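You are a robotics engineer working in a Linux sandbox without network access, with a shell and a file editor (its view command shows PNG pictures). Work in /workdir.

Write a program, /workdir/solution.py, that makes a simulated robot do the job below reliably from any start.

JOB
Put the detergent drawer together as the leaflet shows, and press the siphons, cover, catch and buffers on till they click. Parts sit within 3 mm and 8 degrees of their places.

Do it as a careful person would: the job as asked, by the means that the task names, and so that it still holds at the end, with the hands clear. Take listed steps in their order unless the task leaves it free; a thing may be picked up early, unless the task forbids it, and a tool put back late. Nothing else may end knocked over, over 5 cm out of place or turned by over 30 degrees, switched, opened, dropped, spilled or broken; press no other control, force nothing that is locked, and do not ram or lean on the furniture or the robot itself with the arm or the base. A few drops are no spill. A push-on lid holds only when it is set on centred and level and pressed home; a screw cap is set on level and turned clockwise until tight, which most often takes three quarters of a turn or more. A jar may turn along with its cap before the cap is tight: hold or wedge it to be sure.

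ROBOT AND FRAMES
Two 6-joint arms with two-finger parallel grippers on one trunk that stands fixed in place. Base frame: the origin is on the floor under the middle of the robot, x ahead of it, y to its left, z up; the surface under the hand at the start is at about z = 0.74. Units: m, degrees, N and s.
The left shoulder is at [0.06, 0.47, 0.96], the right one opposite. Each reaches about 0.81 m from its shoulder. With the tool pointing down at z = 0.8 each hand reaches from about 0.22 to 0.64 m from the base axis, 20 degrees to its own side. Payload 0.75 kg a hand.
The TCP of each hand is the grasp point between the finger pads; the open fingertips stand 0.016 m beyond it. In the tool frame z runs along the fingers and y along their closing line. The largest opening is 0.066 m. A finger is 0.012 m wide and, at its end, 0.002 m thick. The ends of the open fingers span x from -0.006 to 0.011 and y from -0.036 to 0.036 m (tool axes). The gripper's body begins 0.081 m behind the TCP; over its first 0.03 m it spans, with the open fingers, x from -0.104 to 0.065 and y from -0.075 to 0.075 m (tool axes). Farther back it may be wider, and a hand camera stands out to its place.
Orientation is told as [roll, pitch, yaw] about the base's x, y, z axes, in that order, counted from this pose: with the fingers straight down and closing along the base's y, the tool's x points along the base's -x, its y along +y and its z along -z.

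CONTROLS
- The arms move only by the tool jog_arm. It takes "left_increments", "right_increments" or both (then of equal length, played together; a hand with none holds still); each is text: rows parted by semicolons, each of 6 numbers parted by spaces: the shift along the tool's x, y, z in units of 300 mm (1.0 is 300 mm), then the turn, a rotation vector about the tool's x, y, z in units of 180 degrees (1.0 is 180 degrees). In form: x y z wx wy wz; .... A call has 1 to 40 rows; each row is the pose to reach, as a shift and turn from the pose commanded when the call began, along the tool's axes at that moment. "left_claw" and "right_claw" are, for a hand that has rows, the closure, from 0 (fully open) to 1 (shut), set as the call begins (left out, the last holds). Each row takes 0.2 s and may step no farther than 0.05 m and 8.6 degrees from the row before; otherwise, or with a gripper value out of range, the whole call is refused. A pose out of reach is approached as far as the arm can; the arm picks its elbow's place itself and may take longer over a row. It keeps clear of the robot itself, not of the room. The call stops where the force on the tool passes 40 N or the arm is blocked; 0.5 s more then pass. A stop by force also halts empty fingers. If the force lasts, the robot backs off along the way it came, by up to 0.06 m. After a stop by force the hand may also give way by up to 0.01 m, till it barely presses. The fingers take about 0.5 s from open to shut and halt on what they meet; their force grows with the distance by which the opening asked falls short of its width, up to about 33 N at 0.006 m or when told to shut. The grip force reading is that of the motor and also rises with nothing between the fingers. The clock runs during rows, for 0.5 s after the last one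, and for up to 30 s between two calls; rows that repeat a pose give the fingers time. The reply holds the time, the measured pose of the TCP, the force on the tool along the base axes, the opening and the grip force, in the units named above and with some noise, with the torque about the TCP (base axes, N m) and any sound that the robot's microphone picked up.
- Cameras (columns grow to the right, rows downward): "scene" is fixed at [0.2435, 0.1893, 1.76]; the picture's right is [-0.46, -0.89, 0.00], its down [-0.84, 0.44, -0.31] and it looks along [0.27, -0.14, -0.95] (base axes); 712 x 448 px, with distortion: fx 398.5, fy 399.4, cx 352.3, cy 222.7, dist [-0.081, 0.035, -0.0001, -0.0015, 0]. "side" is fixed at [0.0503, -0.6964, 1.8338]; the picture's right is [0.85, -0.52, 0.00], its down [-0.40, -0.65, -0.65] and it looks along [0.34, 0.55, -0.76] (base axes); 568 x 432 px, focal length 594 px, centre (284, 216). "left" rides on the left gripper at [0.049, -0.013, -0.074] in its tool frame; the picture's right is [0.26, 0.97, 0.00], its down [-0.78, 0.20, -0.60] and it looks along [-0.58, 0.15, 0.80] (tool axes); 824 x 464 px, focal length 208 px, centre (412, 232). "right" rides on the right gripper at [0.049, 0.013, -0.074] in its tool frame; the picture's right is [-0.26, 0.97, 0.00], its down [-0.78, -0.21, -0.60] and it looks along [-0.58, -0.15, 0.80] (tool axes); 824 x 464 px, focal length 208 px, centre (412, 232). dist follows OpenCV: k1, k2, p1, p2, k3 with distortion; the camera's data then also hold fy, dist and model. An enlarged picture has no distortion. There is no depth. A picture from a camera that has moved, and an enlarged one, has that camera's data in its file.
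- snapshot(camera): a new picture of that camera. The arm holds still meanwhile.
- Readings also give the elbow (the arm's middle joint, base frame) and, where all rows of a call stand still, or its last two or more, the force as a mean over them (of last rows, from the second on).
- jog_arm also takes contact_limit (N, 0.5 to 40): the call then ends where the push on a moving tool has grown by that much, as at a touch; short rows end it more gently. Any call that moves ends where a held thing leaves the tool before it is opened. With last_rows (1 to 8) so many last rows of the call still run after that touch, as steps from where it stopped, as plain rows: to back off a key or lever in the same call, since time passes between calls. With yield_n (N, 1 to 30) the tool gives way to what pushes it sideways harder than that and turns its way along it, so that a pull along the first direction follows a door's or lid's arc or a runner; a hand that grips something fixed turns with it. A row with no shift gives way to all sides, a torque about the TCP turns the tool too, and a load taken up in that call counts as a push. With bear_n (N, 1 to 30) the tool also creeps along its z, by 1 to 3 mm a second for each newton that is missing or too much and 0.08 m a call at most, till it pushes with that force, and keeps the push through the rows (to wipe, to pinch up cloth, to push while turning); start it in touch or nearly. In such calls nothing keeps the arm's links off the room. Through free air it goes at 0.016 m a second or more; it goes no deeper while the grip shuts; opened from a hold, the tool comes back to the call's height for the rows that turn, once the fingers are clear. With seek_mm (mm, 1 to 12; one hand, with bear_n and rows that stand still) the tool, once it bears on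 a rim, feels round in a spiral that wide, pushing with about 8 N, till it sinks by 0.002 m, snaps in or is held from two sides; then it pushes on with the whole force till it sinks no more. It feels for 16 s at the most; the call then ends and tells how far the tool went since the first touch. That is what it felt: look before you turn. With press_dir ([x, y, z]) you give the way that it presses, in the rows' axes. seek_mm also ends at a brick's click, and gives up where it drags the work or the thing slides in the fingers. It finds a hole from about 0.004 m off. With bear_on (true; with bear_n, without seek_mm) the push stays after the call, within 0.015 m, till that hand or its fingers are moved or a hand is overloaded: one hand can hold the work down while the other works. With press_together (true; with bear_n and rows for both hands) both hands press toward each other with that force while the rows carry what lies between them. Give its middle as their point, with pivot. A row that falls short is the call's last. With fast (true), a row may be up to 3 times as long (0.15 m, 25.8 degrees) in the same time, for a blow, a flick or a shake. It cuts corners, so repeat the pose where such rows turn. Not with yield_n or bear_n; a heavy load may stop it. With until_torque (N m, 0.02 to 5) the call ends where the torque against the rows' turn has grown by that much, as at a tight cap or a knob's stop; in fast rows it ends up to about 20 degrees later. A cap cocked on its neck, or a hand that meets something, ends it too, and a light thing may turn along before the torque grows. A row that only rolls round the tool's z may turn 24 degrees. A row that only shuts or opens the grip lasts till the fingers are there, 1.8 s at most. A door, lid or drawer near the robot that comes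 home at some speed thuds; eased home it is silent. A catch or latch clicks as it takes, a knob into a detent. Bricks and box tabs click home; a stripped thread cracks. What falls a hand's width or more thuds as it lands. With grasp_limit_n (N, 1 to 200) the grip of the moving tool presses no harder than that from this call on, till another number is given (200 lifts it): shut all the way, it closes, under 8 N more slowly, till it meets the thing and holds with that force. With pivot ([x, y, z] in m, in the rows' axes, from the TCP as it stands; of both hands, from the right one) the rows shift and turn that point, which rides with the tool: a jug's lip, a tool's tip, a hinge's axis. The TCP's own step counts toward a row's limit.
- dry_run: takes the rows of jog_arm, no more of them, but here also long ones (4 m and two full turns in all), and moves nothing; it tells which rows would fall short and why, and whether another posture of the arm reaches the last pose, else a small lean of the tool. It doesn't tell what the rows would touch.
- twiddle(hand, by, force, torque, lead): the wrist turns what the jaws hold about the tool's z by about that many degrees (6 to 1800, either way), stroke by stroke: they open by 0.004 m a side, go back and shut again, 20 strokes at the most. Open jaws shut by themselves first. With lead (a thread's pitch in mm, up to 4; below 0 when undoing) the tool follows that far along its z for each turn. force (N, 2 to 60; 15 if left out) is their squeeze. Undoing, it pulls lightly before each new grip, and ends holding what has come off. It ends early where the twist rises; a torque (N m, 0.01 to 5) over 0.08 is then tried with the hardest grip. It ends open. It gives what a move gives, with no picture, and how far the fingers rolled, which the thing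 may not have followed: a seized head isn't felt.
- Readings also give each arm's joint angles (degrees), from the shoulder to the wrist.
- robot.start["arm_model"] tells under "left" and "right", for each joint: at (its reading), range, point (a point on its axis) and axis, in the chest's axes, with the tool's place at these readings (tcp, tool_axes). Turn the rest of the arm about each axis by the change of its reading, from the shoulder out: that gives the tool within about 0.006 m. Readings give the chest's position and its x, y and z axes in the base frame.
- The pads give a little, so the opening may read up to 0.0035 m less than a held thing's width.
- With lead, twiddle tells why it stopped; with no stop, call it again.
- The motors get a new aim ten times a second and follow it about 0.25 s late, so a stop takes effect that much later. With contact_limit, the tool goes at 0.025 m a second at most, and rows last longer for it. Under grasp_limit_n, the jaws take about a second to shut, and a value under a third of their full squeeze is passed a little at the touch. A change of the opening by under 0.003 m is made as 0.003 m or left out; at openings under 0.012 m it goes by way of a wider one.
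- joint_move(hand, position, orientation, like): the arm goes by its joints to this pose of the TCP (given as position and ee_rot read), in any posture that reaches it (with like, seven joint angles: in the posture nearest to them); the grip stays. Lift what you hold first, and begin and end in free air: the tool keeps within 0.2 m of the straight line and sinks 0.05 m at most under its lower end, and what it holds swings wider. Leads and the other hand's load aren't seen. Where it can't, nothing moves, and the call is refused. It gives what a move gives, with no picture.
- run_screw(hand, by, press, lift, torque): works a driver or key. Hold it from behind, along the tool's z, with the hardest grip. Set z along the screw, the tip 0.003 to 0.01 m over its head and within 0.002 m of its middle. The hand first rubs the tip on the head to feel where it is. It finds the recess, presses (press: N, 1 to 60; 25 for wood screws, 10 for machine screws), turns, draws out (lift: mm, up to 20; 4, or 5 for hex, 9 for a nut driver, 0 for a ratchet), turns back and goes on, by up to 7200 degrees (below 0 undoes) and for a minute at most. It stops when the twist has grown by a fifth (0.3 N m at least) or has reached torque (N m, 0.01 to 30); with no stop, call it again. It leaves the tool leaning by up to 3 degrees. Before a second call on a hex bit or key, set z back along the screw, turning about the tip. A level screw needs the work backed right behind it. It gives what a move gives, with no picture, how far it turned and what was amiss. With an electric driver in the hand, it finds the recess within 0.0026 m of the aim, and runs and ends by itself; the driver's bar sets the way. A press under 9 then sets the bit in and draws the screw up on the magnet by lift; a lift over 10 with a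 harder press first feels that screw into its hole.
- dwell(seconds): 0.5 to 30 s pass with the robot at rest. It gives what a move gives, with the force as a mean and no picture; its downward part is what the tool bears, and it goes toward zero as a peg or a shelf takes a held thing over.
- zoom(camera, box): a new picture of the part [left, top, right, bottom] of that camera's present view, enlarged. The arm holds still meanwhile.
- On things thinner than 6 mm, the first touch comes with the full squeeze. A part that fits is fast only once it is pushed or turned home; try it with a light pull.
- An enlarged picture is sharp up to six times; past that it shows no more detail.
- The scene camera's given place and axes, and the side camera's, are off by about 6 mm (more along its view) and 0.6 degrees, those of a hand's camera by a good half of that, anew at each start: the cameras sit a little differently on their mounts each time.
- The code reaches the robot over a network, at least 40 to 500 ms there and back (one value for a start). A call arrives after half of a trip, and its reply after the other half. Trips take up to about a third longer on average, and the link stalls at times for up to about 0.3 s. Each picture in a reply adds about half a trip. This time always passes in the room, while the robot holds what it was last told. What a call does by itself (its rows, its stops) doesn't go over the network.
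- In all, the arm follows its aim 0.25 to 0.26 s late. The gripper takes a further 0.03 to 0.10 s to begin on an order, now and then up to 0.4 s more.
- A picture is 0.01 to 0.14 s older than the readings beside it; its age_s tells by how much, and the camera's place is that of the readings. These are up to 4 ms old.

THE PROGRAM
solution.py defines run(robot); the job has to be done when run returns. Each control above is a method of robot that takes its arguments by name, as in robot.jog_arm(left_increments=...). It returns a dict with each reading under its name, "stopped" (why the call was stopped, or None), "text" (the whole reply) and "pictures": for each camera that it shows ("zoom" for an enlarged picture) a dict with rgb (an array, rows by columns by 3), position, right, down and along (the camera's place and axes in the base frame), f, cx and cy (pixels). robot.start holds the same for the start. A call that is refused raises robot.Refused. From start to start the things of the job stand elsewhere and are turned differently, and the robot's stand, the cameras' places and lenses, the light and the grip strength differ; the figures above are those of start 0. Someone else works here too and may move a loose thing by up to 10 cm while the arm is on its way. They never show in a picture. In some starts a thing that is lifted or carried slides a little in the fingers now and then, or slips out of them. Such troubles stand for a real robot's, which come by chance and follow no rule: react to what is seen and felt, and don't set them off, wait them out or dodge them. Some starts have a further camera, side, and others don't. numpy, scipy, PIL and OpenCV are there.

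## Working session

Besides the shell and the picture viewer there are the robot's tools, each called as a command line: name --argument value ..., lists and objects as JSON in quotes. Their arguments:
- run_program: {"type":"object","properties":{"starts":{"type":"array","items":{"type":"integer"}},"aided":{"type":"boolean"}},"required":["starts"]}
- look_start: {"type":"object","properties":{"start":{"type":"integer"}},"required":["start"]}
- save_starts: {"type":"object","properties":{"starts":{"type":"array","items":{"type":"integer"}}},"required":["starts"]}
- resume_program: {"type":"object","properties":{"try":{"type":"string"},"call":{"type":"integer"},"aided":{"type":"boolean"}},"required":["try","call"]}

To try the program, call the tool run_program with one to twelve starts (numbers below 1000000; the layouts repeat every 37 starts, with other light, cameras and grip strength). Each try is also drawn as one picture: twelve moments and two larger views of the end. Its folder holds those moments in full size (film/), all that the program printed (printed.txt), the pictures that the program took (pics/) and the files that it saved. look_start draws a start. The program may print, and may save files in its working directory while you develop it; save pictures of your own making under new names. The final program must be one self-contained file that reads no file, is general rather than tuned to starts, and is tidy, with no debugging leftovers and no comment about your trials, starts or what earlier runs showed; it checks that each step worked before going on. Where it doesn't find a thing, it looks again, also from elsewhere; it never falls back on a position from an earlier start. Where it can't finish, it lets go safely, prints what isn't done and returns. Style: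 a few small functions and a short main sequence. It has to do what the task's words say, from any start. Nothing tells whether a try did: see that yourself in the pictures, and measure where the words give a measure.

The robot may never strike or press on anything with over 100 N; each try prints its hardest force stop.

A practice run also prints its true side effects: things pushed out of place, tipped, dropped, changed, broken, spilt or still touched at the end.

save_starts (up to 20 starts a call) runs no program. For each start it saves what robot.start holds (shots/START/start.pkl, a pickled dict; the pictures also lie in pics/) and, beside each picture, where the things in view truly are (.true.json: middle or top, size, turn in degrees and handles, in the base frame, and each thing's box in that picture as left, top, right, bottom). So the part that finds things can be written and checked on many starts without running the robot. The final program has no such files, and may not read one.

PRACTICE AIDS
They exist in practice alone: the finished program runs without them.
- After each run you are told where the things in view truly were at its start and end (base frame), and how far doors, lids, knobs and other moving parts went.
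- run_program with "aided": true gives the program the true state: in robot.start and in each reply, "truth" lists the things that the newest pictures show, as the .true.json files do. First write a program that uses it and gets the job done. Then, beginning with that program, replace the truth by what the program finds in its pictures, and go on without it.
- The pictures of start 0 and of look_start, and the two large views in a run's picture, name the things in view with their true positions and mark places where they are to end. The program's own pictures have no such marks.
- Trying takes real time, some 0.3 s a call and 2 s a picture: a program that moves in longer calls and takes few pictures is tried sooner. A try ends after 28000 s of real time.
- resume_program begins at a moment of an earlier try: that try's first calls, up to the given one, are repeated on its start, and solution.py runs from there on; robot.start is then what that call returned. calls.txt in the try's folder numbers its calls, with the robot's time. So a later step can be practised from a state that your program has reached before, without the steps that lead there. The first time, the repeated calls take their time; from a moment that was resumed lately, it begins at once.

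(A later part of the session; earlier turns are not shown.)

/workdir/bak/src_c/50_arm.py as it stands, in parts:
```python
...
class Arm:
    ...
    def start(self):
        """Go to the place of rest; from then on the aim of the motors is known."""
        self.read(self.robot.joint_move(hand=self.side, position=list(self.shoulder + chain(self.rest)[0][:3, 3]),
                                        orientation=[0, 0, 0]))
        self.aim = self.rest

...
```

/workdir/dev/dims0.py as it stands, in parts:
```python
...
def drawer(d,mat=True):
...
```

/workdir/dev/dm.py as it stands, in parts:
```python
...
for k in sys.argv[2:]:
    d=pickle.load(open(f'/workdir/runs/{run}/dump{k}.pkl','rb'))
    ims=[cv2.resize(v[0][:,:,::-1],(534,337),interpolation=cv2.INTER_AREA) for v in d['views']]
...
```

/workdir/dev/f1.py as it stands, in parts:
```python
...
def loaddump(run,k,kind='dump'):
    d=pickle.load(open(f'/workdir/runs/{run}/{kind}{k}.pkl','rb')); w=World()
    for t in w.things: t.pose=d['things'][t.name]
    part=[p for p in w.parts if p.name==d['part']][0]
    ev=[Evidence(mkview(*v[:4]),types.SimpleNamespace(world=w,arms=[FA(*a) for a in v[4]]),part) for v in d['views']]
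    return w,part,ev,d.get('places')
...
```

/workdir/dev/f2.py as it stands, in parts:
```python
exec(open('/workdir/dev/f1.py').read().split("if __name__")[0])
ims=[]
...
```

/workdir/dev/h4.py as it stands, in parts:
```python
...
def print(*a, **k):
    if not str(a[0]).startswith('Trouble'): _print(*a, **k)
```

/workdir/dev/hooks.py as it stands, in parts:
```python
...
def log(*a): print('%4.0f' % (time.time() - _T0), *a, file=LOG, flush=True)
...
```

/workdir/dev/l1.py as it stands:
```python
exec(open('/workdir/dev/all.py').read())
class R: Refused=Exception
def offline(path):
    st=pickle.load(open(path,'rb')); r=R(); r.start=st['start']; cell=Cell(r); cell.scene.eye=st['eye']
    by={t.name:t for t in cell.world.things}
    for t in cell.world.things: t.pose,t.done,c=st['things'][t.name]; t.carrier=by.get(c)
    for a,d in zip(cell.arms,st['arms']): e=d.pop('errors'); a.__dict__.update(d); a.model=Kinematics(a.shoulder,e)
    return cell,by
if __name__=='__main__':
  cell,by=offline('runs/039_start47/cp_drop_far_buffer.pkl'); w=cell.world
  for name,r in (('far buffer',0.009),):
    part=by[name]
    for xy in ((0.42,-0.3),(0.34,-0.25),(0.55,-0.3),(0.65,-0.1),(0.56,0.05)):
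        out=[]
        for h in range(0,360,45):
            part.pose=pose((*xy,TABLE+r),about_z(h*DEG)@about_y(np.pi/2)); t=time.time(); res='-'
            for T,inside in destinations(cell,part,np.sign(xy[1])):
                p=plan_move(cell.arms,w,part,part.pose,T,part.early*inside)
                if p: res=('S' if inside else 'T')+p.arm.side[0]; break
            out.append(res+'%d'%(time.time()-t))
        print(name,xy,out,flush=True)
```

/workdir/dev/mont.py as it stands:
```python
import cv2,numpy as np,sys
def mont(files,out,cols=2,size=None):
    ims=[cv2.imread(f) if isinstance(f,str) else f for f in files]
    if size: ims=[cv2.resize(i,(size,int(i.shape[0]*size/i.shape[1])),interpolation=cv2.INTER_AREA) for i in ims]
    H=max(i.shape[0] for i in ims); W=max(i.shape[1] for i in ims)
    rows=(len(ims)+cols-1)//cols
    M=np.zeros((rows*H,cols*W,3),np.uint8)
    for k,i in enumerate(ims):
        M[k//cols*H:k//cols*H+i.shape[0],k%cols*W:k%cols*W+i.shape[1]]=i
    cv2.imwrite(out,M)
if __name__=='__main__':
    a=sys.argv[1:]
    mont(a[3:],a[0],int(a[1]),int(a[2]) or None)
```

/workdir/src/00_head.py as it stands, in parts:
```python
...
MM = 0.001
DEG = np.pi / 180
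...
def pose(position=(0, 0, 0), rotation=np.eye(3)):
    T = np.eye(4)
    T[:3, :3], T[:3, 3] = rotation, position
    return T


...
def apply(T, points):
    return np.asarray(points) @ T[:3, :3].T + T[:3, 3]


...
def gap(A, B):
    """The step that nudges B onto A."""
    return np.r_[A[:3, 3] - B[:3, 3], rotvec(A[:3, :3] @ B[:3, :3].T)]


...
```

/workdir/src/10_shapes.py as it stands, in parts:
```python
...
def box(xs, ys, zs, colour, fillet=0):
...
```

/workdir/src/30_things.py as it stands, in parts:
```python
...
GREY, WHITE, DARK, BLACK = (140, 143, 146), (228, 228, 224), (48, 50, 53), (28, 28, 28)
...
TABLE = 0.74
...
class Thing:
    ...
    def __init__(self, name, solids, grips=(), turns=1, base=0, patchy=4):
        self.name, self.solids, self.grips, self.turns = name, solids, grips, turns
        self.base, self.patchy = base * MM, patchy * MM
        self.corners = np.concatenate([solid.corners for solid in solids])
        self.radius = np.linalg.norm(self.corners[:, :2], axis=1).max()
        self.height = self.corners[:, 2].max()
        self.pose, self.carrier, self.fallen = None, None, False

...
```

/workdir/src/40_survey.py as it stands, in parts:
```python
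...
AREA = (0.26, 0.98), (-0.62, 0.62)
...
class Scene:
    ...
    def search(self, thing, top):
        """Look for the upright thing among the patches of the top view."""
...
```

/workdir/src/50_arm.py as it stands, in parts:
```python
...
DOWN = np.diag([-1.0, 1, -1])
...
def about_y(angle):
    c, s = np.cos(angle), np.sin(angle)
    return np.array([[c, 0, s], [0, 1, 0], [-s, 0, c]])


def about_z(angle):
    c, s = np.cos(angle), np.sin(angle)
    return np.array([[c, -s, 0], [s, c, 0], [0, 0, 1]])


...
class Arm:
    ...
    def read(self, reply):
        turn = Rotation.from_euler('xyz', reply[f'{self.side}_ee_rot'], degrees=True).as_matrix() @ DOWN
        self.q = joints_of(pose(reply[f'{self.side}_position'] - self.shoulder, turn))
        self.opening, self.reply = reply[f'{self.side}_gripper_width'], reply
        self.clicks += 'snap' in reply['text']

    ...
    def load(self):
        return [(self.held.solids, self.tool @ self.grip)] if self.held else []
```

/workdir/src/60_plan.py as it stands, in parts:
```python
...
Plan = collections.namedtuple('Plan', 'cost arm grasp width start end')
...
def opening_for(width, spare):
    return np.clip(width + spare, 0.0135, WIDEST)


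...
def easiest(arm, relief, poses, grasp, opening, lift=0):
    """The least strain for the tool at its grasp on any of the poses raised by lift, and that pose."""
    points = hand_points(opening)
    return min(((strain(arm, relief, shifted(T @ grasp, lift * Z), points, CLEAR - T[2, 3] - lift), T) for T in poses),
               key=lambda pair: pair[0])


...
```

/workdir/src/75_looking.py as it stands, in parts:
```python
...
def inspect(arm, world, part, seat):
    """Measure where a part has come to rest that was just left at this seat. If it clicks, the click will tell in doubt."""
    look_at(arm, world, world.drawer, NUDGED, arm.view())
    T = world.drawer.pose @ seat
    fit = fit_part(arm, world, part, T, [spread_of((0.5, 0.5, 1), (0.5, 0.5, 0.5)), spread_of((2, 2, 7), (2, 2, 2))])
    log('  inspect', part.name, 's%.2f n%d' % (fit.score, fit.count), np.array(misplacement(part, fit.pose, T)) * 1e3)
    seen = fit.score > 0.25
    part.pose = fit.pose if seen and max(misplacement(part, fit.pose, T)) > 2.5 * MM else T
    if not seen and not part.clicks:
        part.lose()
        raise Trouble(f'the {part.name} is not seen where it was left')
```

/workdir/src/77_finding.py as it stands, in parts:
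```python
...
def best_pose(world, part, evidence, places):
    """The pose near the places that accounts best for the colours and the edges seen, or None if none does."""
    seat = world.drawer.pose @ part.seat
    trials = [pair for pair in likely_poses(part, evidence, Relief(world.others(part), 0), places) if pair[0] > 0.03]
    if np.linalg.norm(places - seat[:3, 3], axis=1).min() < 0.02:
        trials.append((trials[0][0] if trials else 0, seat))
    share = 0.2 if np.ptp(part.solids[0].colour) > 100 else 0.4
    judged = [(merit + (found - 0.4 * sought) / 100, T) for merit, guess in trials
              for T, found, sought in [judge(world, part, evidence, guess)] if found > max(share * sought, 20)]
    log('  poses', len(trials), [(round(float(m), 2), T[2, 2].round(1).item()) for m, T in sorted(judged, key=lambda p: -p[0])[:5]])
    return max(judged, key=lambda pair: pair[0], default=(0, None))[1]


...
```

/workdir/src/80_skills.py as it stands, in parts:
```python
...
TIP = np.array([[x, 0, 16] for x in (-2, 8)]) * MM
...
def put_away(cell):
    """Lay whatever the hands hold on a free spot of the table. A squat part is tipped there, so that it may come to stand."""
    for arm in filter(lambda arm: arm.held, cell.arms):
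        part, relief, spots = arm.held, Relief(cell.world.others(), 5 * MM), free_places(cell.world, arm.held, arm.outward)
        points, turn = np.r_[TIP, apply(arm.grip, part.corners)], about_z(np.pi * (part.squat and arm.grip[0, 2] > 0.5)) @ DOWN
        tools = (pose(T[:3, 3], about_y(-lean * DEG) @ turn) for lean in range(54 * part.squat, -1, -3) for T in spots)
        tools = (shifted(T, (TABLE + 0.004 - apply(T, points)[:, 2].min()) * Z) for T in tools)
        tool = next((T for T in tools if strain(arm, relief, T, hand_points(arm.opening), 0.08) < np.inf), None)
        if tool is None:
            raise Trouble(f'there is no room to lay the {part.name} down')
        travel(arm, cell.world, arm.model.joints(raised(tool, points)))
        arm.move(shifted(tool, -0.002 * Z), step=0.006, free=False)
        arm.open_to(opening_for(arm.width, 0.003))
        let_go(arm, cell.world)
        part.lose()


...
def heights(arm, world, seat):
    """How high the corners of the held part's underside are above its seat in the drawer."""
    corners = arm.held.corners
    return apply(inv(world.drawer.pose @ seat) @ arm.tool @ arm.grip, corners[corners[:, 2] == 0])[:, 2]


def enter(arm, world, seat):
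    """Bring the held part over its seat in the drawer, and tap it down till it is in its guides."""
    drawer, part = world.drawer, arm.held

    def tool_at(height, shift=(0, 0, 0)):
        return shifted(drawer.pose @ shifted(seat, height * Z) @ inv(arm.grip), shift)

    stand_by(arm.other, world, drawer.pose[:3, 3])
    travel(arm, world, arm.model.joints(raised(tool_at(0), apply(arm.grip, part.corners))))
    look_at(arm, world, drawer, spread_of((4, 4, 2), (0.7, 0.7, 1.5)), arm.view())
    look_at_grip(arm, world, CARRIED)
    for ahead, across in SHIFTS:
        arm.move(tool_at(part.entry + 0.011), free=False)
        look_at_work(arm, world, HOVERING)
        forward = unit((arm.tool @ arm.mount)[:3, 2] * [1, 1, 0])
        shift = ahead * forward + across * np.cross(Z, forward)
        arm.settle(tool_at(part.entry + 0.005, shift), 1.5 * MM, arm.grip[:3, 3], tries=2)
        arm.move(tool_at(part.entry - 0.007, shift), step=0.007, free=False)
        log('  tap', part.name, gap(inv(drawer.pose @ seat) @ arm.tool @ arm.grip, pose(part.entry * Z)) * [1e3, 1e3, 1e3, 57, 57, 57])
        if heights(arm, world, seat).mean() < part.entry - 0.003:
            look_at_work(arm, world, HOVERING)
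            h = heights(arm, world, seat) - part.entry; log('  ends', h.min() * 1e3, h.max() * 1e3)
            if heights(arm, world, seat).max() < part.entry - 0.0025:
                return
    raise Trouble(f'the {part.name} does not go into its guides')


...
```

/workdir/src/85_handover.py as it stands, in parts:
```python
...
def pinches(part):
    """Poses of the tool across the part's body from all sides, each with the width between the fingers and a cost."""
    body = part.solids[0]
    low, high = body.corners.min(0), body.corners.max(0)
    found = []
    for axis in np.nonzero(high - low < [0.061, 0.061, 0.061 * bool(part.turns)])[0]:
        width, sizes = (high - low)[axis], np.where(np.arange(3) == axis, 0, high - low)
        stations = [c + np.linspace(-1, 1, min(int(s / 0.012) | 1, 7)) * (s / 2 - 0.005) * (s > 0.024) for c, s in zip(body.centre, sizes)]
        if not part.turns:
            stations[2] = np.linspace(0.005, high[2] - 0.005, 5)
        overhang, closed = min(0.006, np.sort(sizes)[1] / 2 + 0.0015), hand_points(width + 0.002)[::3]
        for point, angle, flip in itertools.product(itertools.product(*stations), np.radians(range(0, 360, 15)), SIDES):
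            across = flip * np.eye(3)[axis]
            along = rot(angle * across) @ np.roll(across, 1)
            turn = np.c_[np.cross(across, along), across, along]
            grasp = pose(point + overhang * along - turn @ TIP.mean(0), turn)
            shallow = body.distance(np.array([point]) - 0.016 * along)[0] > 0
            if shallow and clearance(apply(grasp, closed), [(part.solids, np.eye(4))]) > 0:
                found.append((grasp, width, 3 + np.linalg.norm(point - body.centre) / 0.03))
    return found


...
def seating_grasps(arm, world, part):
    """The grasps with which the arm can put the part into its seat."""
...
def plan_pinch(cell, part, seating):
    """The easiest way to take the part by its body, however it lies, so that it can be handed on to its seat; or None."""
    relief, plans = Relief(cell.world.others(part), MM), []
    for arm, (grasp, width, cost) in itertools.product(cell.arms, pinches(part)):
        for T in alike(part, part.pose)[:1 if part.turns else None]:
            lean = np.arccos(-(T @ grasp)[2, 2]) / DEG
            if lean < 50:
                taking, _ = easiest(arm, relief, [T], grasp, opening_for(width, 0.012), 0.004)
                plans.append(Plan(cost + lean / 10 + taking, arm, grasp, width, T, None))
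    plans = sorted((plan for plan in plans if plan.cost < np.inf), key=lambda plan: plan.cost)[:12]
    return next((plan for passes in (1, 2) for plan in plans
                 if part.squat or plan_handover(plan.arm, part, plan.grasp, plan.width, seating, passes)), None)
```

run_program --starts '[51,52,53,54]'

```text
start 51: the program ran to its end; ended at 2493 s after 1266 calls; force stops 0; side effects: none; picture: runs/043_start51/film.png
truly, at the start (base frame, m): long divider middle [0.553, 0.193, 0.768], turned 7.0 degrees; long divider middle [0.559, 0.145, 0.768], turned 7.0 degrees; liquid gate middle [0.693, -0.309, 0.776], turned -83.0 degrees; prewash baffle middle [0.741, -0.303, 0.776], turned -83.0 degrees; powder sieve middle [0.695, -0.423, 0.771], turned -73.0 degrees; drawer front middle [0.629, 0.279, 0.77], turned -98.0 degrees; blue siphon middle [0.613, -0.279, 0.76], turned -66.0 degrees; pink siphon middle [0.418, -0.215, 0.76], turned -112.0 degrees; softener cover middle [0.582, -0.449, 0.749], turned -82.0 degrees; rubber buffer middle [0.474, -0.295, 0.748], turned -118.0 degrees; rubber buffer middle [0.427, -0.278, 0.748], turned -65.0 degrees; release catch middle [0.487, -0.426, 0.749], turned -112.0 degrees; detergent drawer middle [0.55, -0.082, 0.773], turned -90.0 degrees; divider holder middle [0.556, 0.172, 0.748], turned -83.0 degrees; gate holder middle [0.717, -0.306, 0.748], turned -83.0 degrees
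truly, at the end (base frame, m): long divider middle [0.524, -0.079, 0.77], turned -91.0 degrees; long divider middle [0.568, -0.081, 0.77], turned 89.0 degrees; liquid gate middle [0.5, -0.14, 0.77], turned 89.0 degrees; prewash baffle middle [0.638, -0.066, 0.745], turned -1.0 degrees; powder sieve middle [0.589, -0.153, 0.778], turned -91.0 degrees; drawer front middle [0.52, 0.124, 0.76], turned -87.0 degrees; blue siphon middle [0.544, -0.164, 0.768], turned -31.0 degrees; pink siphon middle [0.542, -0.052, 0.755], turned -162.0 degrees; softener cover middle [0.544, -0.146, 0.802], turned -92.0 degrees; rubber buffer middle [0.493, -0.207, 0.787], turned -47.0 degrees; rubber buffer middle [0.593, -0.209, 0.787], turned -4.0 degrees; release catch middle [0.543, -0.208, 0.788], turned -90.0 degrees
[ WARN:0@562.349] global loadsave.cpp:1063 imwrite_ Unsupported depth image for selected encoder is fallbacked to CV_8U.
real 3762 ['green gate FAILED', 'yellow baffle FAILED', 'pink siphon FAILED', 'cover+', 'catch+', 'front+']

start 52: the program ran to its end; ended at 4572 s after 1712 calls; force stops 1, the hardest at 40 N; side effects: none; picture: runs/043_start52/film.png
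truly, at the start (base frame, m): long divider middle [0.6, 0.267, 0.768], turned -2.0 degrees; long divider middle [0.598, 0.219, 0.768], turned -2.0 degrees; liquid gate middle [0.623, -0.194, 0.776], turned -88.0 degrees; prewash baffle middle [0.671, -0.192, 0.776], turned -88.0 degrees; powder sieve middle [0.667, -0.277, 0.771], turned -121.0 degrees; drawer front middle [0.536, 0.346, 0.77], turned -86.0 degrees; blue siphon middle [0.523, -0.205, 0.76], turned -98.0 degrees; pink siphon middle [0.515, -0.279, 0.76], turned -82.0 degrees; softener cover middle [0.57, -0.31, 0.749], turned -97.0 degrees; rubber buffer middle [0.423, -0.194, 0.748], turned -78.0 degrees; rubber buffer middle [0.38, -0.224, 0.748], turned -113.0 degrees; release catch middle [0.379, -0.166, 0.749], turned -96.0 degrees; gate holder middle [0.647, -0.193, 0.748], turned -88.0 degrees; detergent drawer middle [0.55, 0.018, 0.773], turned -90.0 degrees
truly, at the end (base frame, m): long divider middle [0.514, 0.007, 0.77], turned -93.0 degrees; long divider middle [0.559, 0.004, 0.77], turned 87.0 degrees; liquid gate middle [0.492, -0.012, 0.778], turned -2.0 degrees; prewash baffle middle [0.582, 0.023, 0.778], turned -1.0 degrees; powder sieve middle [0.577, -0.069, 0.778], turned 86.0 degrees; drawer front middle [0.542, 0.139, 0.778], turned -93.0 degrees; blue siphon middle [0.488, -0.071, 0.755], turned -67.0 degrees; pink siphon middle [0.539, 0.068, 0.768], turned 50.0 degrees; softener cover middle [0.534, -0.06, 0.802], turned -93.0 degrees; rubber buffer middle [0.426, -0.281, 0.748], turned -100.0 degrees; rubber buffer middle [0.581, -0.125, 0.787], turned -71.0 degrees; release catch middle [0.531, -0.122, 0.788], turned 87.0 degrees
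[ WARN:0@851.287] global loadsave.cpp:1063 imwrite_ Unsupported depth image for selected encoder is fallbacked to CV_8U.
real 6028 ['blue siphon FAILED', 'sieve+', 'far buffer+', 'near buffer FAILED', 'catch+', 'front+']

start 53: the program ran to its end; ended at 2659 s after 1313 calls; force stops 0; side effects: none; picture: runs/043_start53/film.png
truly, at the start (base frame, m): long divider middle [0.569, 0.284, 0.768], turned 3.0 degrees; long divider middle [0.572, 0.236, 0.768], turned 3.0 degrees; liquid gate middle [0.626, -0.2, 0.776], turned -111.0 degrees; prewash baffle middle [0.67, -0.217, 0.776], turned -111.0 degrees; powder sieve middle [0.636, -0.339, 0.771], turned -118.0 degrees; drawer front middle [0.584, 0.378, 0.77], turned -69.0 degrees; blue siphon middle [0.568, -0.188, 0.76], turned -82.0 degrees; pink siphon middle [0.517, -0.247, 0.76], turned -65.0 degrees; softener cover middle [0.564, -0.323, 0.749], turned -88.0 degrees; rubber buffer middle [0.366, -0.071, 0.748], turned -91.0 degrees; rubber buffer middle [0.348, -0.202, 0.748], turned -117.0 degrees; release catch middle [0.355, -0.26, 0.749], turned -127.0 degrees; detergent drawer middle [0.55, 0.018, 0.773], turned -90.0 degrees; divider holder middle [0.57, 0.262, 0.748], turned -87.0 degrees
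truly, at the end (base frame, m): long divider middle [0.521, 0.017, 0.77], turned -91.0 degrees; long divider middle [0.566, 0.016, 0.77], turned 89.0 degrees; liquid gate middle [0.499, -0.002, 0.778], turned 178.0 degrees; prewash baffle middle [0.589, 0.036, 0.778], turned -1.0 degrees; powder sieve middle [0.587, -0.057, 0.778], turned -91.0 degrees; drawer front middle [0.548, 0.149, 0.778], turned -91.0 degrees; blue siphon middle [0.542, -0.067, 0.768], turned 38.0 degrees; pink siphon middle [0.545, 0.079, 0.768], turned 100.0 degrees; softener cover middle [0.542, -0.049, 0.802], turned -91.0 degrees; rubber buffer middle [0.591, -0.112, 0.787], turned -82.0 degrees; rubber buffer middle [0.446, -0.109, 0.748], turned -168.0 degrees; release catch middle [0.541, -0.111, 0.788], turned 91.0 degrees
[ WARN:0@558.644] global loadsave.cpp:1063 imwrite_ Unsupported depth image for selected encoder is fallbacked to CV_8U.
real 4100 ['yellow baffle+', 'pink siphon+', 'blue siphon+', 'cover+', 'near buffer FAILED', 'catch+']

start 54: the program ran to its end; ended at 3757 s after 1905 calls; force stops 0; side effects: none; picture: runs/043_start54/film.png
truly, at the start (base frame, m): long divider middle [0.539, 0.287, 0.768], turned 9.0 degrees; long divider middle [0.547, 0.239, 0.768], turned 9.0 degrees; liquid gate middle [0.662, -0.208, 0.776], turned -73.0 degrees; prewash baffle middle [0.708, -0.194, 0.776], turned -73.0 degrees; powder sieve middle [0.696, -0.309, 0.771], turned -116.0 degrees; drawer front middle [0.64, 0.406, 0.77], turned -124.0 degrees; blue siphon middle [0.533, -0.198, 0.76], turned -112.0 degrees; pink siphon middle [0.577, -0.24, 0.76], turned -93.0 degrees; softener cover middle [0.577, -0.334, 0.749], turned -94.0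 degrees; rubber buffer middle [0.375, -0.083, 0.748], turned -81.0 degrees; rubber buffer middle [0.523, -0.245, 0.748], turned -95.0 degrees; release catch middle [0.406, -0.224, 0.749], turned -127.0 degrees; detergent drawer middle [0.55, 0.018, 0.773], turned -90.0 degrees; divider holder middle [0.542, 0.265, 0.748], turned -81.0 degrees; gate holder middle [0.685, -0.201, 0.748], turned -73.0 degrees
truly, at the end (base frame, m): long divider middle [0.523, 0.015, 0.77], turned -92.0 degrees; long divider middle [0.568, 0.015, 0.77], turned 88.0 degrees; liquid gate middle [0.221, -0.001, 0.742], turned 109.0 degrees; prewash baffle middle [0.591, 0.034, 0.778], turned -2.0 degrees; powder sieve middle [0.751, -0.27, 0.762], turned 153.0 degrees; drawer front middle [0.4, 0.301, 0.773], turned 99.0 degrees; blue siphon middle [0.543, -0.069, 0.768], turned 102.0 degrees; pink siphon middle [0.591, -0.003, 0.755], turned 125.0 degrees; softener cover middle [0.589, -0.046, 0.759], turned -92.0 degrees; rubber buffer middle [0.592, -0.114, 0.787], turned -44.0 degrees; rubber buffer middle [0.492, -0.056, 0.756], turned 45.0 degrees; release catch middle [0.542, -0.113, 0.788], turned -93.0 degrees
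[ WARN:0@450.418] global loadsave.cpp:1063 imwrite_ Unsupported depth image for selected encoder is fallbacked to CV_8U.
real 5518 ['green gate FAILED', 'pink siphon FAILED', 'blue siphon+', 'cover FAILED', 'sieve FAILED', 'near buffer FAILED', 'catch+', 'front FAILED']
```

```bash
cd /workdir; for s in 51 52 53 54; do echo == $s; awk '/DROP/{p=1} p&&/DROP|RESULT|poses|TROUBLE|PLAN|HAND|inspect /{print} /RESULT/{p=0}' runs/043_start$s/log.txt | grep -v " fit " | sed -E "s/ \['  File.*//; s/\[\(([-0-9.]+), ([-0-9.]+)\).*/\1 \2/; s/ cost [0-9.]+//; s/(pinch|lean [-0-9]+).*/\1/; s/(HAND [a-z]+).*/\1/" | cut -c5-80 | tr -s ' ' | tr '\n' ';' | sed 's/DROP/\nDROP/g' | grep -E "False|front" | cut -c1-900; done
```

```text
== 51
DROP green gate 1.0; poses 13 0.93 0.8; TROUBLE the green gate cannot be reached; poses 14 0.94 0.8; TROUBLE the green gate cannot be reached; poses 12 0.91 0.8; TROUBLE the green gate cannot be reached; poses 12 0.88 0.8; TROUBLE the green gate cannot be reached; poses 13 0.97 0.8; TROUBLE the green gate cannot be reached; RESULT green gate False; 
DROP yellow baffle 0.8; poses 10 3.57 -0.1; TROUBLE the yellow baffle cannot be reached; poses 14 3.55 -0.0; TROUBLE the yellow baffle cannot be reached; poses 16 3.58 -0.1; TROUBLE the yellow baffle cannot be reached; poses 15 3.56 -0.0; TROUBLE the yellow baffle cannot be reached; poses 16 3.52 -0.0; TROUBLE the yellow baffle cannot be reached; RESULT yellow baffle False; 
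DROP pink siphon 0.8; poses 5 1.11 0.0; TROUBLE the pink siphon cannot be reached; poses 7 1.18 0.0; TROUBLE the pink siphon cannot be reached; poses 5 1.02 0.0; TROUBLE the pink siphon cannot be reached; poses 5 0.93 0.0; TROUBLE the pink siphon cannot be reached; poses 5 1.11 0.0; TROUBLE the pink siphon cannot be reached; RESULT pink siphon False; 
DROP front 1.0; poses 16 3.33 -0.2; PLAN front left pinch; HAND left; HAND right; TROUBLE the left hand does not see the front; HAND right; inspect front s0.40 n159 [2.82 2.77]; RESULT front True;
== 52
DROP blue siphon 1.0; poses 2 0.65 -0.0; TROUBLE the blue siphon cannot be reached; poses 3 0.63 -0.0; TROUBLE the blue siphon cannot be reached; poses 2 0.41 -0.0; TROUBLE the blue siphon cannot be reached; poses 2 0.44 -0.0; TROUBLE the blue siphon cannot be reached; poses 2 0.58 -0.0; TROUBLE the blue siphon cannot be reached; RESULT blue siphon False; 
DROP near buffer 1.0; poses 6 1.75 -1.0; PLAN near_buffer right pinch; poses 6 1.83 -1.0; PLAN near_buffer right pinch; poses 6 1.91 -1.0; PLAN near_buffer right pinch; poses 6 1.82 -1.0; PLAN near_buffer right pinch; TROUBLE the near buffer cannot be brought to its place; poses 6 1.86 -1.0; PLAN near_buffer right pinch; poses 6 1.79 -1.0; PLAN near_buffer right pinch; poses 8 1.88 -1.0; PLAN near_buffer right pinch; poses 6 1.92 -1.0; PLAN near_buffer right pinch; TROUBLE the near buffer cannot be brought to its place; poses 4 1.84 -1.0; PLAN near_buffer right pinch; poses 10 0.34 -0.0; TROUBLE the near buffer cannot be reached; poses 4 1.85 -1.0; PLAN near_buffer right pinch; poses 6 []; poses 6 1.8 -1.0; PLAN near_buffer right pinch; poses 4 1.88 -1.0; PLAN near_buffer right pinch; poses 6 1.86 -1.0; PLAN near_buffer right pinch; TROUBLE the near buffer cannot be brought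 to its place;
DROP front 1.0; poses 17 2.79 -0.6; PLAN front left pinch; TROUBLE the left arm stopped: stopped in row 6 (left hand): the force on th; poses 17 2.92 0.2; PLAN front left pinch; HAND left; HAND right; inspect front s0.81 n284 [0.59 0.2 ]; RESULT front True;
== 53
DROP near buffer 1.0; poses 2 []; poses 6 0.48 0.0; TROUBLE the near buffer cannot be reached; poses 8 0.5 0.1; TROUBLE the near buffer cannot be reached; poses 6 []; poses 4 []; poses 1 []; poses 7 []; poses 0 []; poses 0 []; poses 16 0.2 -0.0; TROUBLE the near buffer cannot be reached; poses 8 0.39 0.0; TROUBLE the near buffer cannot be reached; poses 1 []; poses 6 0.36 0.0; TROUBLE the near buffer cannot be reached; RESULT near buffer False; 
== 54
DROP green gate 1.0; poses 1 -0.56 1.0; PLAN green_gate left lean 0; TROUBLE the green gate is not where it was; poses 1 -0.51 1.0; PLAN green_gate left lean 0; TROUBLE the green gate is not where it was; poses 1 -0.54 1.0; PLAN green_gate left lean 0; TROUBLE the green gate is not where it was; poses 1 -0.54 1.0; PLAN green_gate left lean 0; TROUBLE the green gate is not where it was; poses 1 -0.41 1.0; PLAN green_gate left lean 0; TROUBLE the green gate is not where it was; RESULT green gate False; 
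DROP pink siphon 0.8; poses 4 0.63 -0.0; TROUBLE the pink siphon cannot be reached; poses 4 0.69 0.0; TROUBLE the pink siphon cannot be reached; poses 4 0.6 0.1; TROUBLE the pink siphon cannot be reached; poses 4 0.64 -0.1; TROUBLE the pink siphon cannot be reached; poses 4 0.64 -0.0; TROUBLE the pink siphon cannot be reached; RESULT pink siphon False; 
DROP cover 1.0; poses 16 1.45 -0.9; TROUBLE the cover cannot be reached; poses 16 1.52 -0.8; TROUBLE the cover cannot be reached; poses 16 1.49 -0.7; TROUBLE the cover cannot be reached; poses 16 1.46 -0.7; TROUBLE the cover cannot be reached; poses 16 1.22 -0.7; TROUBLE the cover cannot be reached; RESULT cover False; 
DROP sieve 0.1; poses 16 1.31 -0.0; TROUBLE the sieve cannot be reached; poses 16 []; poses 0 []; poses 15 1.34 -0.0; TROUBLE the sieve cannot be reached; poses 15 1.3 0.0; TROUBLE the sieve cannot be reached; poses 12 1.39 -0.0; TROUBLE the sieve cannot be reached; poses 15 1.4 -0.0; TROUBLE the sieve cannot be reached; RESULT sieve False; 
DROP near buffer 1.0; poses 8 1.04 0.1; TROUBLE the near buffer cannot be reached; poses 6 1.02 0.1; TROUBLE the near buffer cannot be reached; poses 8 0.99 0.0; TROUBLE the near buffer cannot be reached; poses 6 0.98 0.1; TROUBLE the near buffer cannot be reached; poses 6 1.05 0.0; TROUBLE the near buffer cannot be reached; RESULT near buffer False; 
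DROP front 0.5; poses 16 2.78 0.0; PLAN front left pinch; HAND left; HAND right; TROUBLE the front does not go into its guides; TROUBLE the front does not go into its guides; TROUBLE the front does not go into its guides; poses 16 2.6 -0.0; PLAN front left pinch; HAND left; HAND right; TROUBLE the front does not go into its guides; TROUBLE the front does not go into its guides; RESULT front False;
```

```bash
cd /workdir; grep -n "AREA\|STRIPS" src/*.py | head; tail -42 runs/043_start51/log.txt | grep -vE "move|locate|measure" | cut -c1-150; n=$(grep "fit_part front" runs/043_start51/log.txt | tail -1 | awk '{print $3}'); echo $n; m=$(grep "fit_part front" runs/043_start54/log.txt | tail -1 | awk '{print $3}'); python3 dev/mont.py v/m.jpg 2 700 runs/043_start51/f${n}_0.jpg runs/043_start51/f${n}_1.jpg runs/043_start54/f${m}_0.jpg runs/043_start54/f${m}_1.jpg
```

```text
src/40_survey.py:4:AREA = (0.26, 0.98), (-0.62, 0.62)
src/40_survey.py:5:STRIPS = (-0.52, 0.54), (-0.6, -0.1), (-0.25, 0.25), (0.1, 0.6)
src/40_survey.py:43:        self.eye, points = view.pose[:3, 3], grid(*AREA, self.STEP)
src/40_survey.py:170:    def top_view(self, ys=STRIPS[0]):
src/40_survey.py:180:        patches = (T for ys in STRIPS for T in self.top_view(ys).candidates(drawer))
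src/40_survey.py:208:        for ys in STRIPS:
src/77_finding.py:4:TABLETOP = [box(*np.divide(AREA, MM), (700, TABLE / MM), GREY)], np.eye(4)
src/77_finding.py:147:    yield from under(Evidence(cell.scene.view([(x, y, TABLE) for x in (0.28, 0.82) for y in STRIPS[0]]), cell, part))
3684   fit 1815 fit_part front s0.59 n208 [-5.7  0.3 -1.2] [0.3 1.  0.3] 0.2s
3684   ends -12.478976691290969 -9.776600745040696
3691   fit 1816 look_at drawer s0.79 n234 [-0.4  0.2 -0.3] [ 0.1  0.1 -0. ] 0.2s
3691   fit 1817 look_at drawer s0.80 n235 [ 0. -0. -0.] [0. 0. 0.] 0.2s
3695   fit 1820 fit_part front s0.61 n254 [ 0.6 -0.   0.3] [ 0.1 -0.1  0.3] 0.1s
3695   lowered 18.581474187889448 16.721327551597007 17.095425135098615 [-14.93 -14.9   28.87]
3699   fit 1821 look_at drawer s0.81 n216 [ 0.2 -0.2  0.1] [-0.1 -0.   0. ] 0.2s
3699   fit 1822 look_at drawer s0.81 n216 [0. 0. 0.] [-0. -0.  0.] 0.2s
3703   fit 1825 fit_part front s0.60 n214 [-0.3  0.3 -0.4] [0.4 0.2 0.3] 0.1s
3703   lowered 8.290737093944722 9.498703695300955 9.613231199440282 [-15.55 -14.82  16.91]
3708   fit 1826 look_at drawer s0.81 n221 [ 0.   0.1 -0.6] [-0.  -0.  -0.1] 0.2s
3708   fit 1827 look_at drawer s0.81 n218 [ 0. -0. -0.] [ 0. -0.  0.] 0.2s
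3713   fit 1830 fit_part front s0.68 n276 [-0.   0.   0.3] [ 0.1 -0.   0.3] 0.2s
3713   lowered -2.0 0.8622507953391508 1.2066957843499257 [-15.75 -14.25   9.56]
3719   fit 1831 look_at drawer s0.82 n224 [-0.4 -0.1  0.4] [-0.  0. -0.] 0.2s
3720   fit 1832 look_at drawer s0.82 n225 [0. 0. 0.] [-0.  0.  0.] 0.2s
3724   fit 1835 fit_part front s0.68 n283 [-0.3  0.   0.1] [ 0.1 -0.4  0.3] 0.2s
3724   final front 0.8703206152256693 1.2596078631828271
3724   rel [-15.06 -15.85   1.06  -0.04  -0.68   0.03]
3737   fit 1836 look_at drawer s0.83 n184 [0.4 0.1 0.1] [0.1 0.1 0.1] 0.2s
3738   fit 1837 look_at drawer s0.83 n173 [ 0. -0. -0.] [0. 0. 0.] 0.2s
3741   fit 1840 fit_part front s0.40 n159 [ 0.1 -1.2  0.2] [ 0.9 -1.6  0.1] 0.2s
3741   fit 1841 fit_part front s0.44 n153 [  0.3  -0.8 -11.3] [ 1.1 -1.6  0. ] 0.2s
3741   inspect front s0.40 n159 [2.82 2.77]
3741 RESULT front True
1841
```

View /workdir/v/m.jpg

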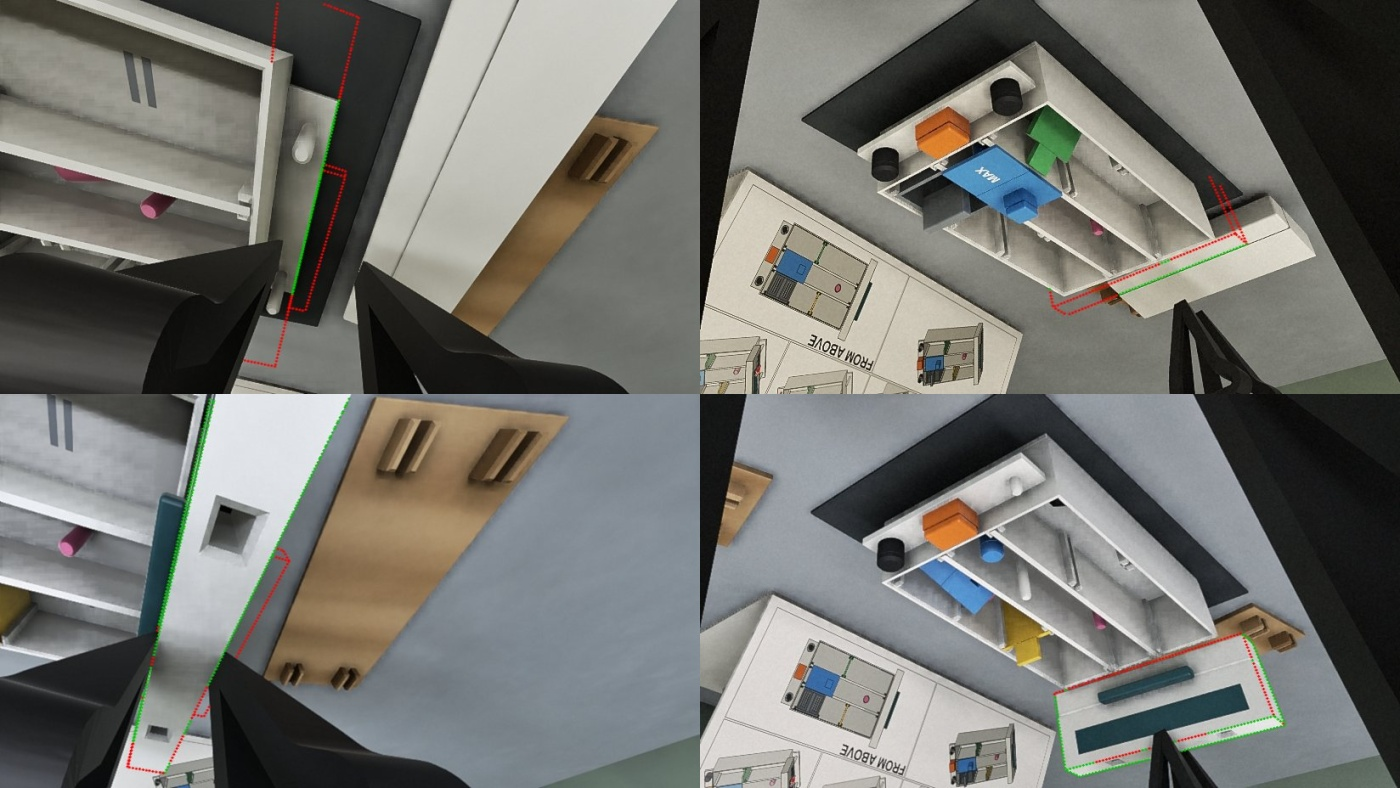

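```bash
cd /workdir; python3 - <<'E'
import glob,re,numpy as np,collections
R=collections.defaultdict(list); I=collections.defaultdict(list)
for f in glob.glob('/workdir/runs/03[3679]*/log.txt')+glob.glob('/workdir/runs/043*/log.txt'):
    name=None
    for l in open(f):
        m=re.search(r'final (\D+?) -?\d',l)
        if m: name=m.group(1)
        m=re.search(r' rel \[(.*?)\]',l)
        if m: R[name].append([float(v) for v in m.group(1).split()])
        m=re.search(r'  inspect (\D+) s([\d.]+) n(\d+) \[(.*)\]',l)
        if m: I[m.group(1)].append([float(m.group(2)),int(m.group(3)),*map(float,m.group(4).split())])
for k,v in R.items(): v=np.array(v); print(k,len(v),np.sort(np.hypot(v[:,0],v[:,1]))[-4:].round(1))
for k,v in I.items(): v=np.array(v); print(k,len(v),'score',np.sort(v[:,0])[:4],'n',np.sort(v[:,1])[:3],'side',np.sort(v[:,2])[-3:],'h',np.sort(v[:,3])[-3:])
E
```

```text
far divider 15 [0.8 1.1 1.7 1.7]
near divider 12 [1.2 1.4 1.4 7.7]
green gate 10 [1.  1.2 1.4 2.8]
yellow baffle 11 [1.4 1.5 1.6 2.1]
pink siphon 10 [1.3 1.4 1.7 1.9]
blue siphon 10 [1.9 1.9 2.  2.3]
sieve 10 [1.  1.2 1.3 1.9]
front 11 [ 1.3  1.3  2.4 21.9]
far divider 15 score [0.58 0.59 0.66 0.67] n [111. 122. 123.] side [0.7  0.78 0.89] h [0.27 0.27 0.38]
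near divider 12 score [0.53 0.57 0.57 0.58] n [101. 107. 123.] side [0.64 0.66 0.85] h [0.48 0.61 0.96]
green gate 10 score [0.4  0.45 0.46 0.47] n [86. 93. 97.] side [1.24 1.24 1.27] h [0.64 0.67 1.46]
yellow baffle 11 score [0.51 0.52 0.56 0.57] n [89. 94. 96.] side [1.26 1.4  1.62] h [1.28 1.33 1.35]
pink siphon 10 score [0.18 0.22 0.24 0.27] n [29. 30. 33.] side [0.85 0.9  1.14] h [1.59 1.73 1.87]
blue siphon 10 score [0.24 0.37 0.39 0.41] n [43. 57. 57.] side [1.96 2.01 2.14] h [2.72 3.54 4.29]
sieve 10 score [0.63 0.65 0.66 0.66] n [184. 188. 228.] side [1.49 1.49 1.7 ] h [1.04 1.07 1.38]
front 11 score [0.4  0.68 0.69 0.71] n [159. 215. 230.] side [1.31 1.5  2.82] h [1.83 2.77 4.29]
```

```bash
cd /workdir; python3 - <<'E'
import re
def sub(f,a,b):
    s=open('src/'+f).read(); assert a in s,(f,a); open('src/'+f,'w').write(s.replace(a,b))
sub('30_things.py','''        self.height = self.corners[:, 2].max()
''','''        self.height, self.vivid = self.corners[:, 2].max(), np.ptp(solids[0].colour) > 100
''')
sub('75_looking.py','seen = fit.score > 0.25','seen = fit.score > (0.25 if part.vivid else 0.47)')
sub('77_finding.py','''    if np.linalg.norm(places - seat[:3, 3], axis=1).min() < 0.02:''','''    if np.linalg.norm(places - seat[:3, 3], axis=1).min() < 0.02 and (trials or not part.vivid):''')
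sub('77_finding.py','''    share = 0.2 if np.ptp(part.solids[0].colour) > 100 else 0.4''','''    share = 0.2 if part.vivid else 0.4''')
sub('77_finding.py','for x in (0.28, 0.82) for y','for x in (0.22, 0.82) for y')
sub('77_finding.py','TABLETOP = [box(*np.divide(AREA, MM), (700, TABLE / MM), GREY)]','TABLETOP = [box((190, 980), (-620, 620), (700, TABLE / MM), GREY)]')
sub('80_skills.py','''            if heights(arm, world, seat).max() < part.entry - 0.0025:
                return''','''            aside = np.linalg.norm(gap(arm.tool @ arm.grip, drawer.pose @ seat)[:2])
            if heights(arm, world, seat).max() < part.entry - 0.0025 and aside < 0.008:
                return''')
sub('80_skills.py','''        points, turn = np.r_[TIP, apply(arm.grip, part.corners)], about_z(np.pi * (part.squat and arm.grip[0, 2] > 0.5)) @ DOWN
        tools = (pose(T[:3, 3], about_y(-lean * DEG) @ turn) for''','''        points = np.r_[TIP, apply(arm.grip, part.corners)]
        tools = (pose(T[:3, 3], about_y(-lean * DEG) @ DOWN) for''')
sub('80_skills.py','range(54 * part.squat, -1, -3)','range(48 * part.squat, -1, -6)')
sub('85_handover.py','0.061 * bool(part.turns)]','0.061 * (not part.squat)]')
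sub('85_handover.py','''            if lean < 50:
                taking, _ = easiest(arm, relief, [T], grasp, opening_for(width, 0.012), 0.004)
                plans.append(Plan(cost + lean / 10 + taking, arm, grasp, width, T, None))''','''            tipping = part.squat * np.arccos((about_y(-48 * DEG) @ DOWN @ grasp[2, :3])[2]) / DEG
            if lean < (35 if part.squat else 50):
                taking, _ = easiest(arm, relief, [T], grasp, opening_for(width, 0.012), 0.006)
                plans.append(Plan(cost + lean / 10 + tipping / 7 + taking, arm, grasp, width, T, None))''')
E
cat > dev/l2.py <<'E'
exec(open('/workdir/dev/l1.py').read().split("if __name__")[0])
import sys
_a=sys.argv; sys.argv=sys.argv[:1]; exec(open('/workdir/dev/f1.py').read().split("\n",1)[1].split("if __name__")[0])
log=lambda *a: None
for run,name in [a.split(':') for a in _a[1:]]:
    cell,by=offline(f'runs/{run}/cp_drop_{name}.pkl'); part=by[name.replace('_',' ')]
    ks=[k for k in sorted(int(f.split('dump')[-1][:-4]) for f in glob.glob(f'runs/{run}/dump*.pkl')) if pickle.load(open(f'runs/{run}/dump{k}.pkl','rb'))['part']==part.name]
    for k in ks[:3]:
        w,p,ev,pl=loaddump(run,k); part.pose=best_pose(w,p,ev,pl)
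        if part.pose is not None: break
    if part.pose is None: print(run,name,'not found'); continue
    t=time.time(); plan=plan_pinch(cell,part,{arm:seating_grasps(arm,cell.world,part) for arm in cell.arms})
    print(run,name,(part.pose[:3,3]*1e3).round(),part.pose[:3,2], None if plan is None else (plan.arm.side,round(plan.cost,1),plan.width,(plan.start@plan.grasp)[:3,2],plan.grasp[2,:3]),'%.0fs'%(time.time()-t),flush=True)
E
(timeout 570 python3 dev/l2.py 043_start51:green_gate 043_start51:yellow_baffle 043_start51:pink_siphon 043_start52:blue_siphon 043_start52:near_buffer > /tmp/a.txt 2>&1 &
timeout 570 python3 dev/l2.py 043_start53:near_buffer 043_start54:pink_siphon 043_start54:cover 043_start54:near_buffer 043_start54:sieve > /tmp/b.txt 2>&1; wait); cat /tmp/a.txt /tmp/b.txt
```

```text
043_start51 green_gate [ 348. -129.  744.] [ 0.51 -0.23  0.83] None 1s
043_start51 yellow_baffle [502. -92. 746.] [ 0.33  0.94 -0.01] None 0s
043_start51 pink_siphon [409. -70. 753.] [-0.29  0.96  0.05] None 3s
043_start52 blue_siphon [389. -44. 753.] [-0.89 -0.45 -0.  ] None 3s
043_start52 near_buffer [ 346. -130.  756.] [-0.   -0.01 -1.  ] ('right', np.float64(21.4), np.float64(0.018000000000000002), array([-0.13, -0.24, -0.96]), array([-0.26, -0.  ,  0.97])) 3s
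043_start53 near_buffer [452. 165. 752.] [ 1.    0.06 -0.01] None 2s
043_start54 pink_siphon [484.   2. 756.] [-0.91 -0.42 -0.01] None 3s
043_start54 cover [463. -41. 766.] [ 0.63  0.2  -0.75] None 0s
043_start54 near_buffer [362. -49. 753.] [ 0.75 -0.66  0.08] None 2s
043_start54 sieve [ 766. -256.  760.] [-0.44 -0.9  -0.03] None 1s
```

```bash
cd /workdir; python3 - <<'E'
import sys; sys.path.insert(0,'dev')
import cv2
from mont import mont
L=['51:green_gate','51:yellow_baffle','51:pink_siphon','52:blue_siphon','53:near_buffer','54:pink_siphon','54:cover','54:near_buffer','54:sieve']
ims=[]
for a in L:
    s,n=a.split(':'); im=cv2.imread(f'runs/043_start{s}/drop_{n}.jpg')[60:440,130:640].copy(); cv2.putText(im,a,(5,20),0,0.7,(0,255,255),2); ims.append(im)
mont(ims,'v/m.jpg',3,510)
E
```

```text
(no output)
```

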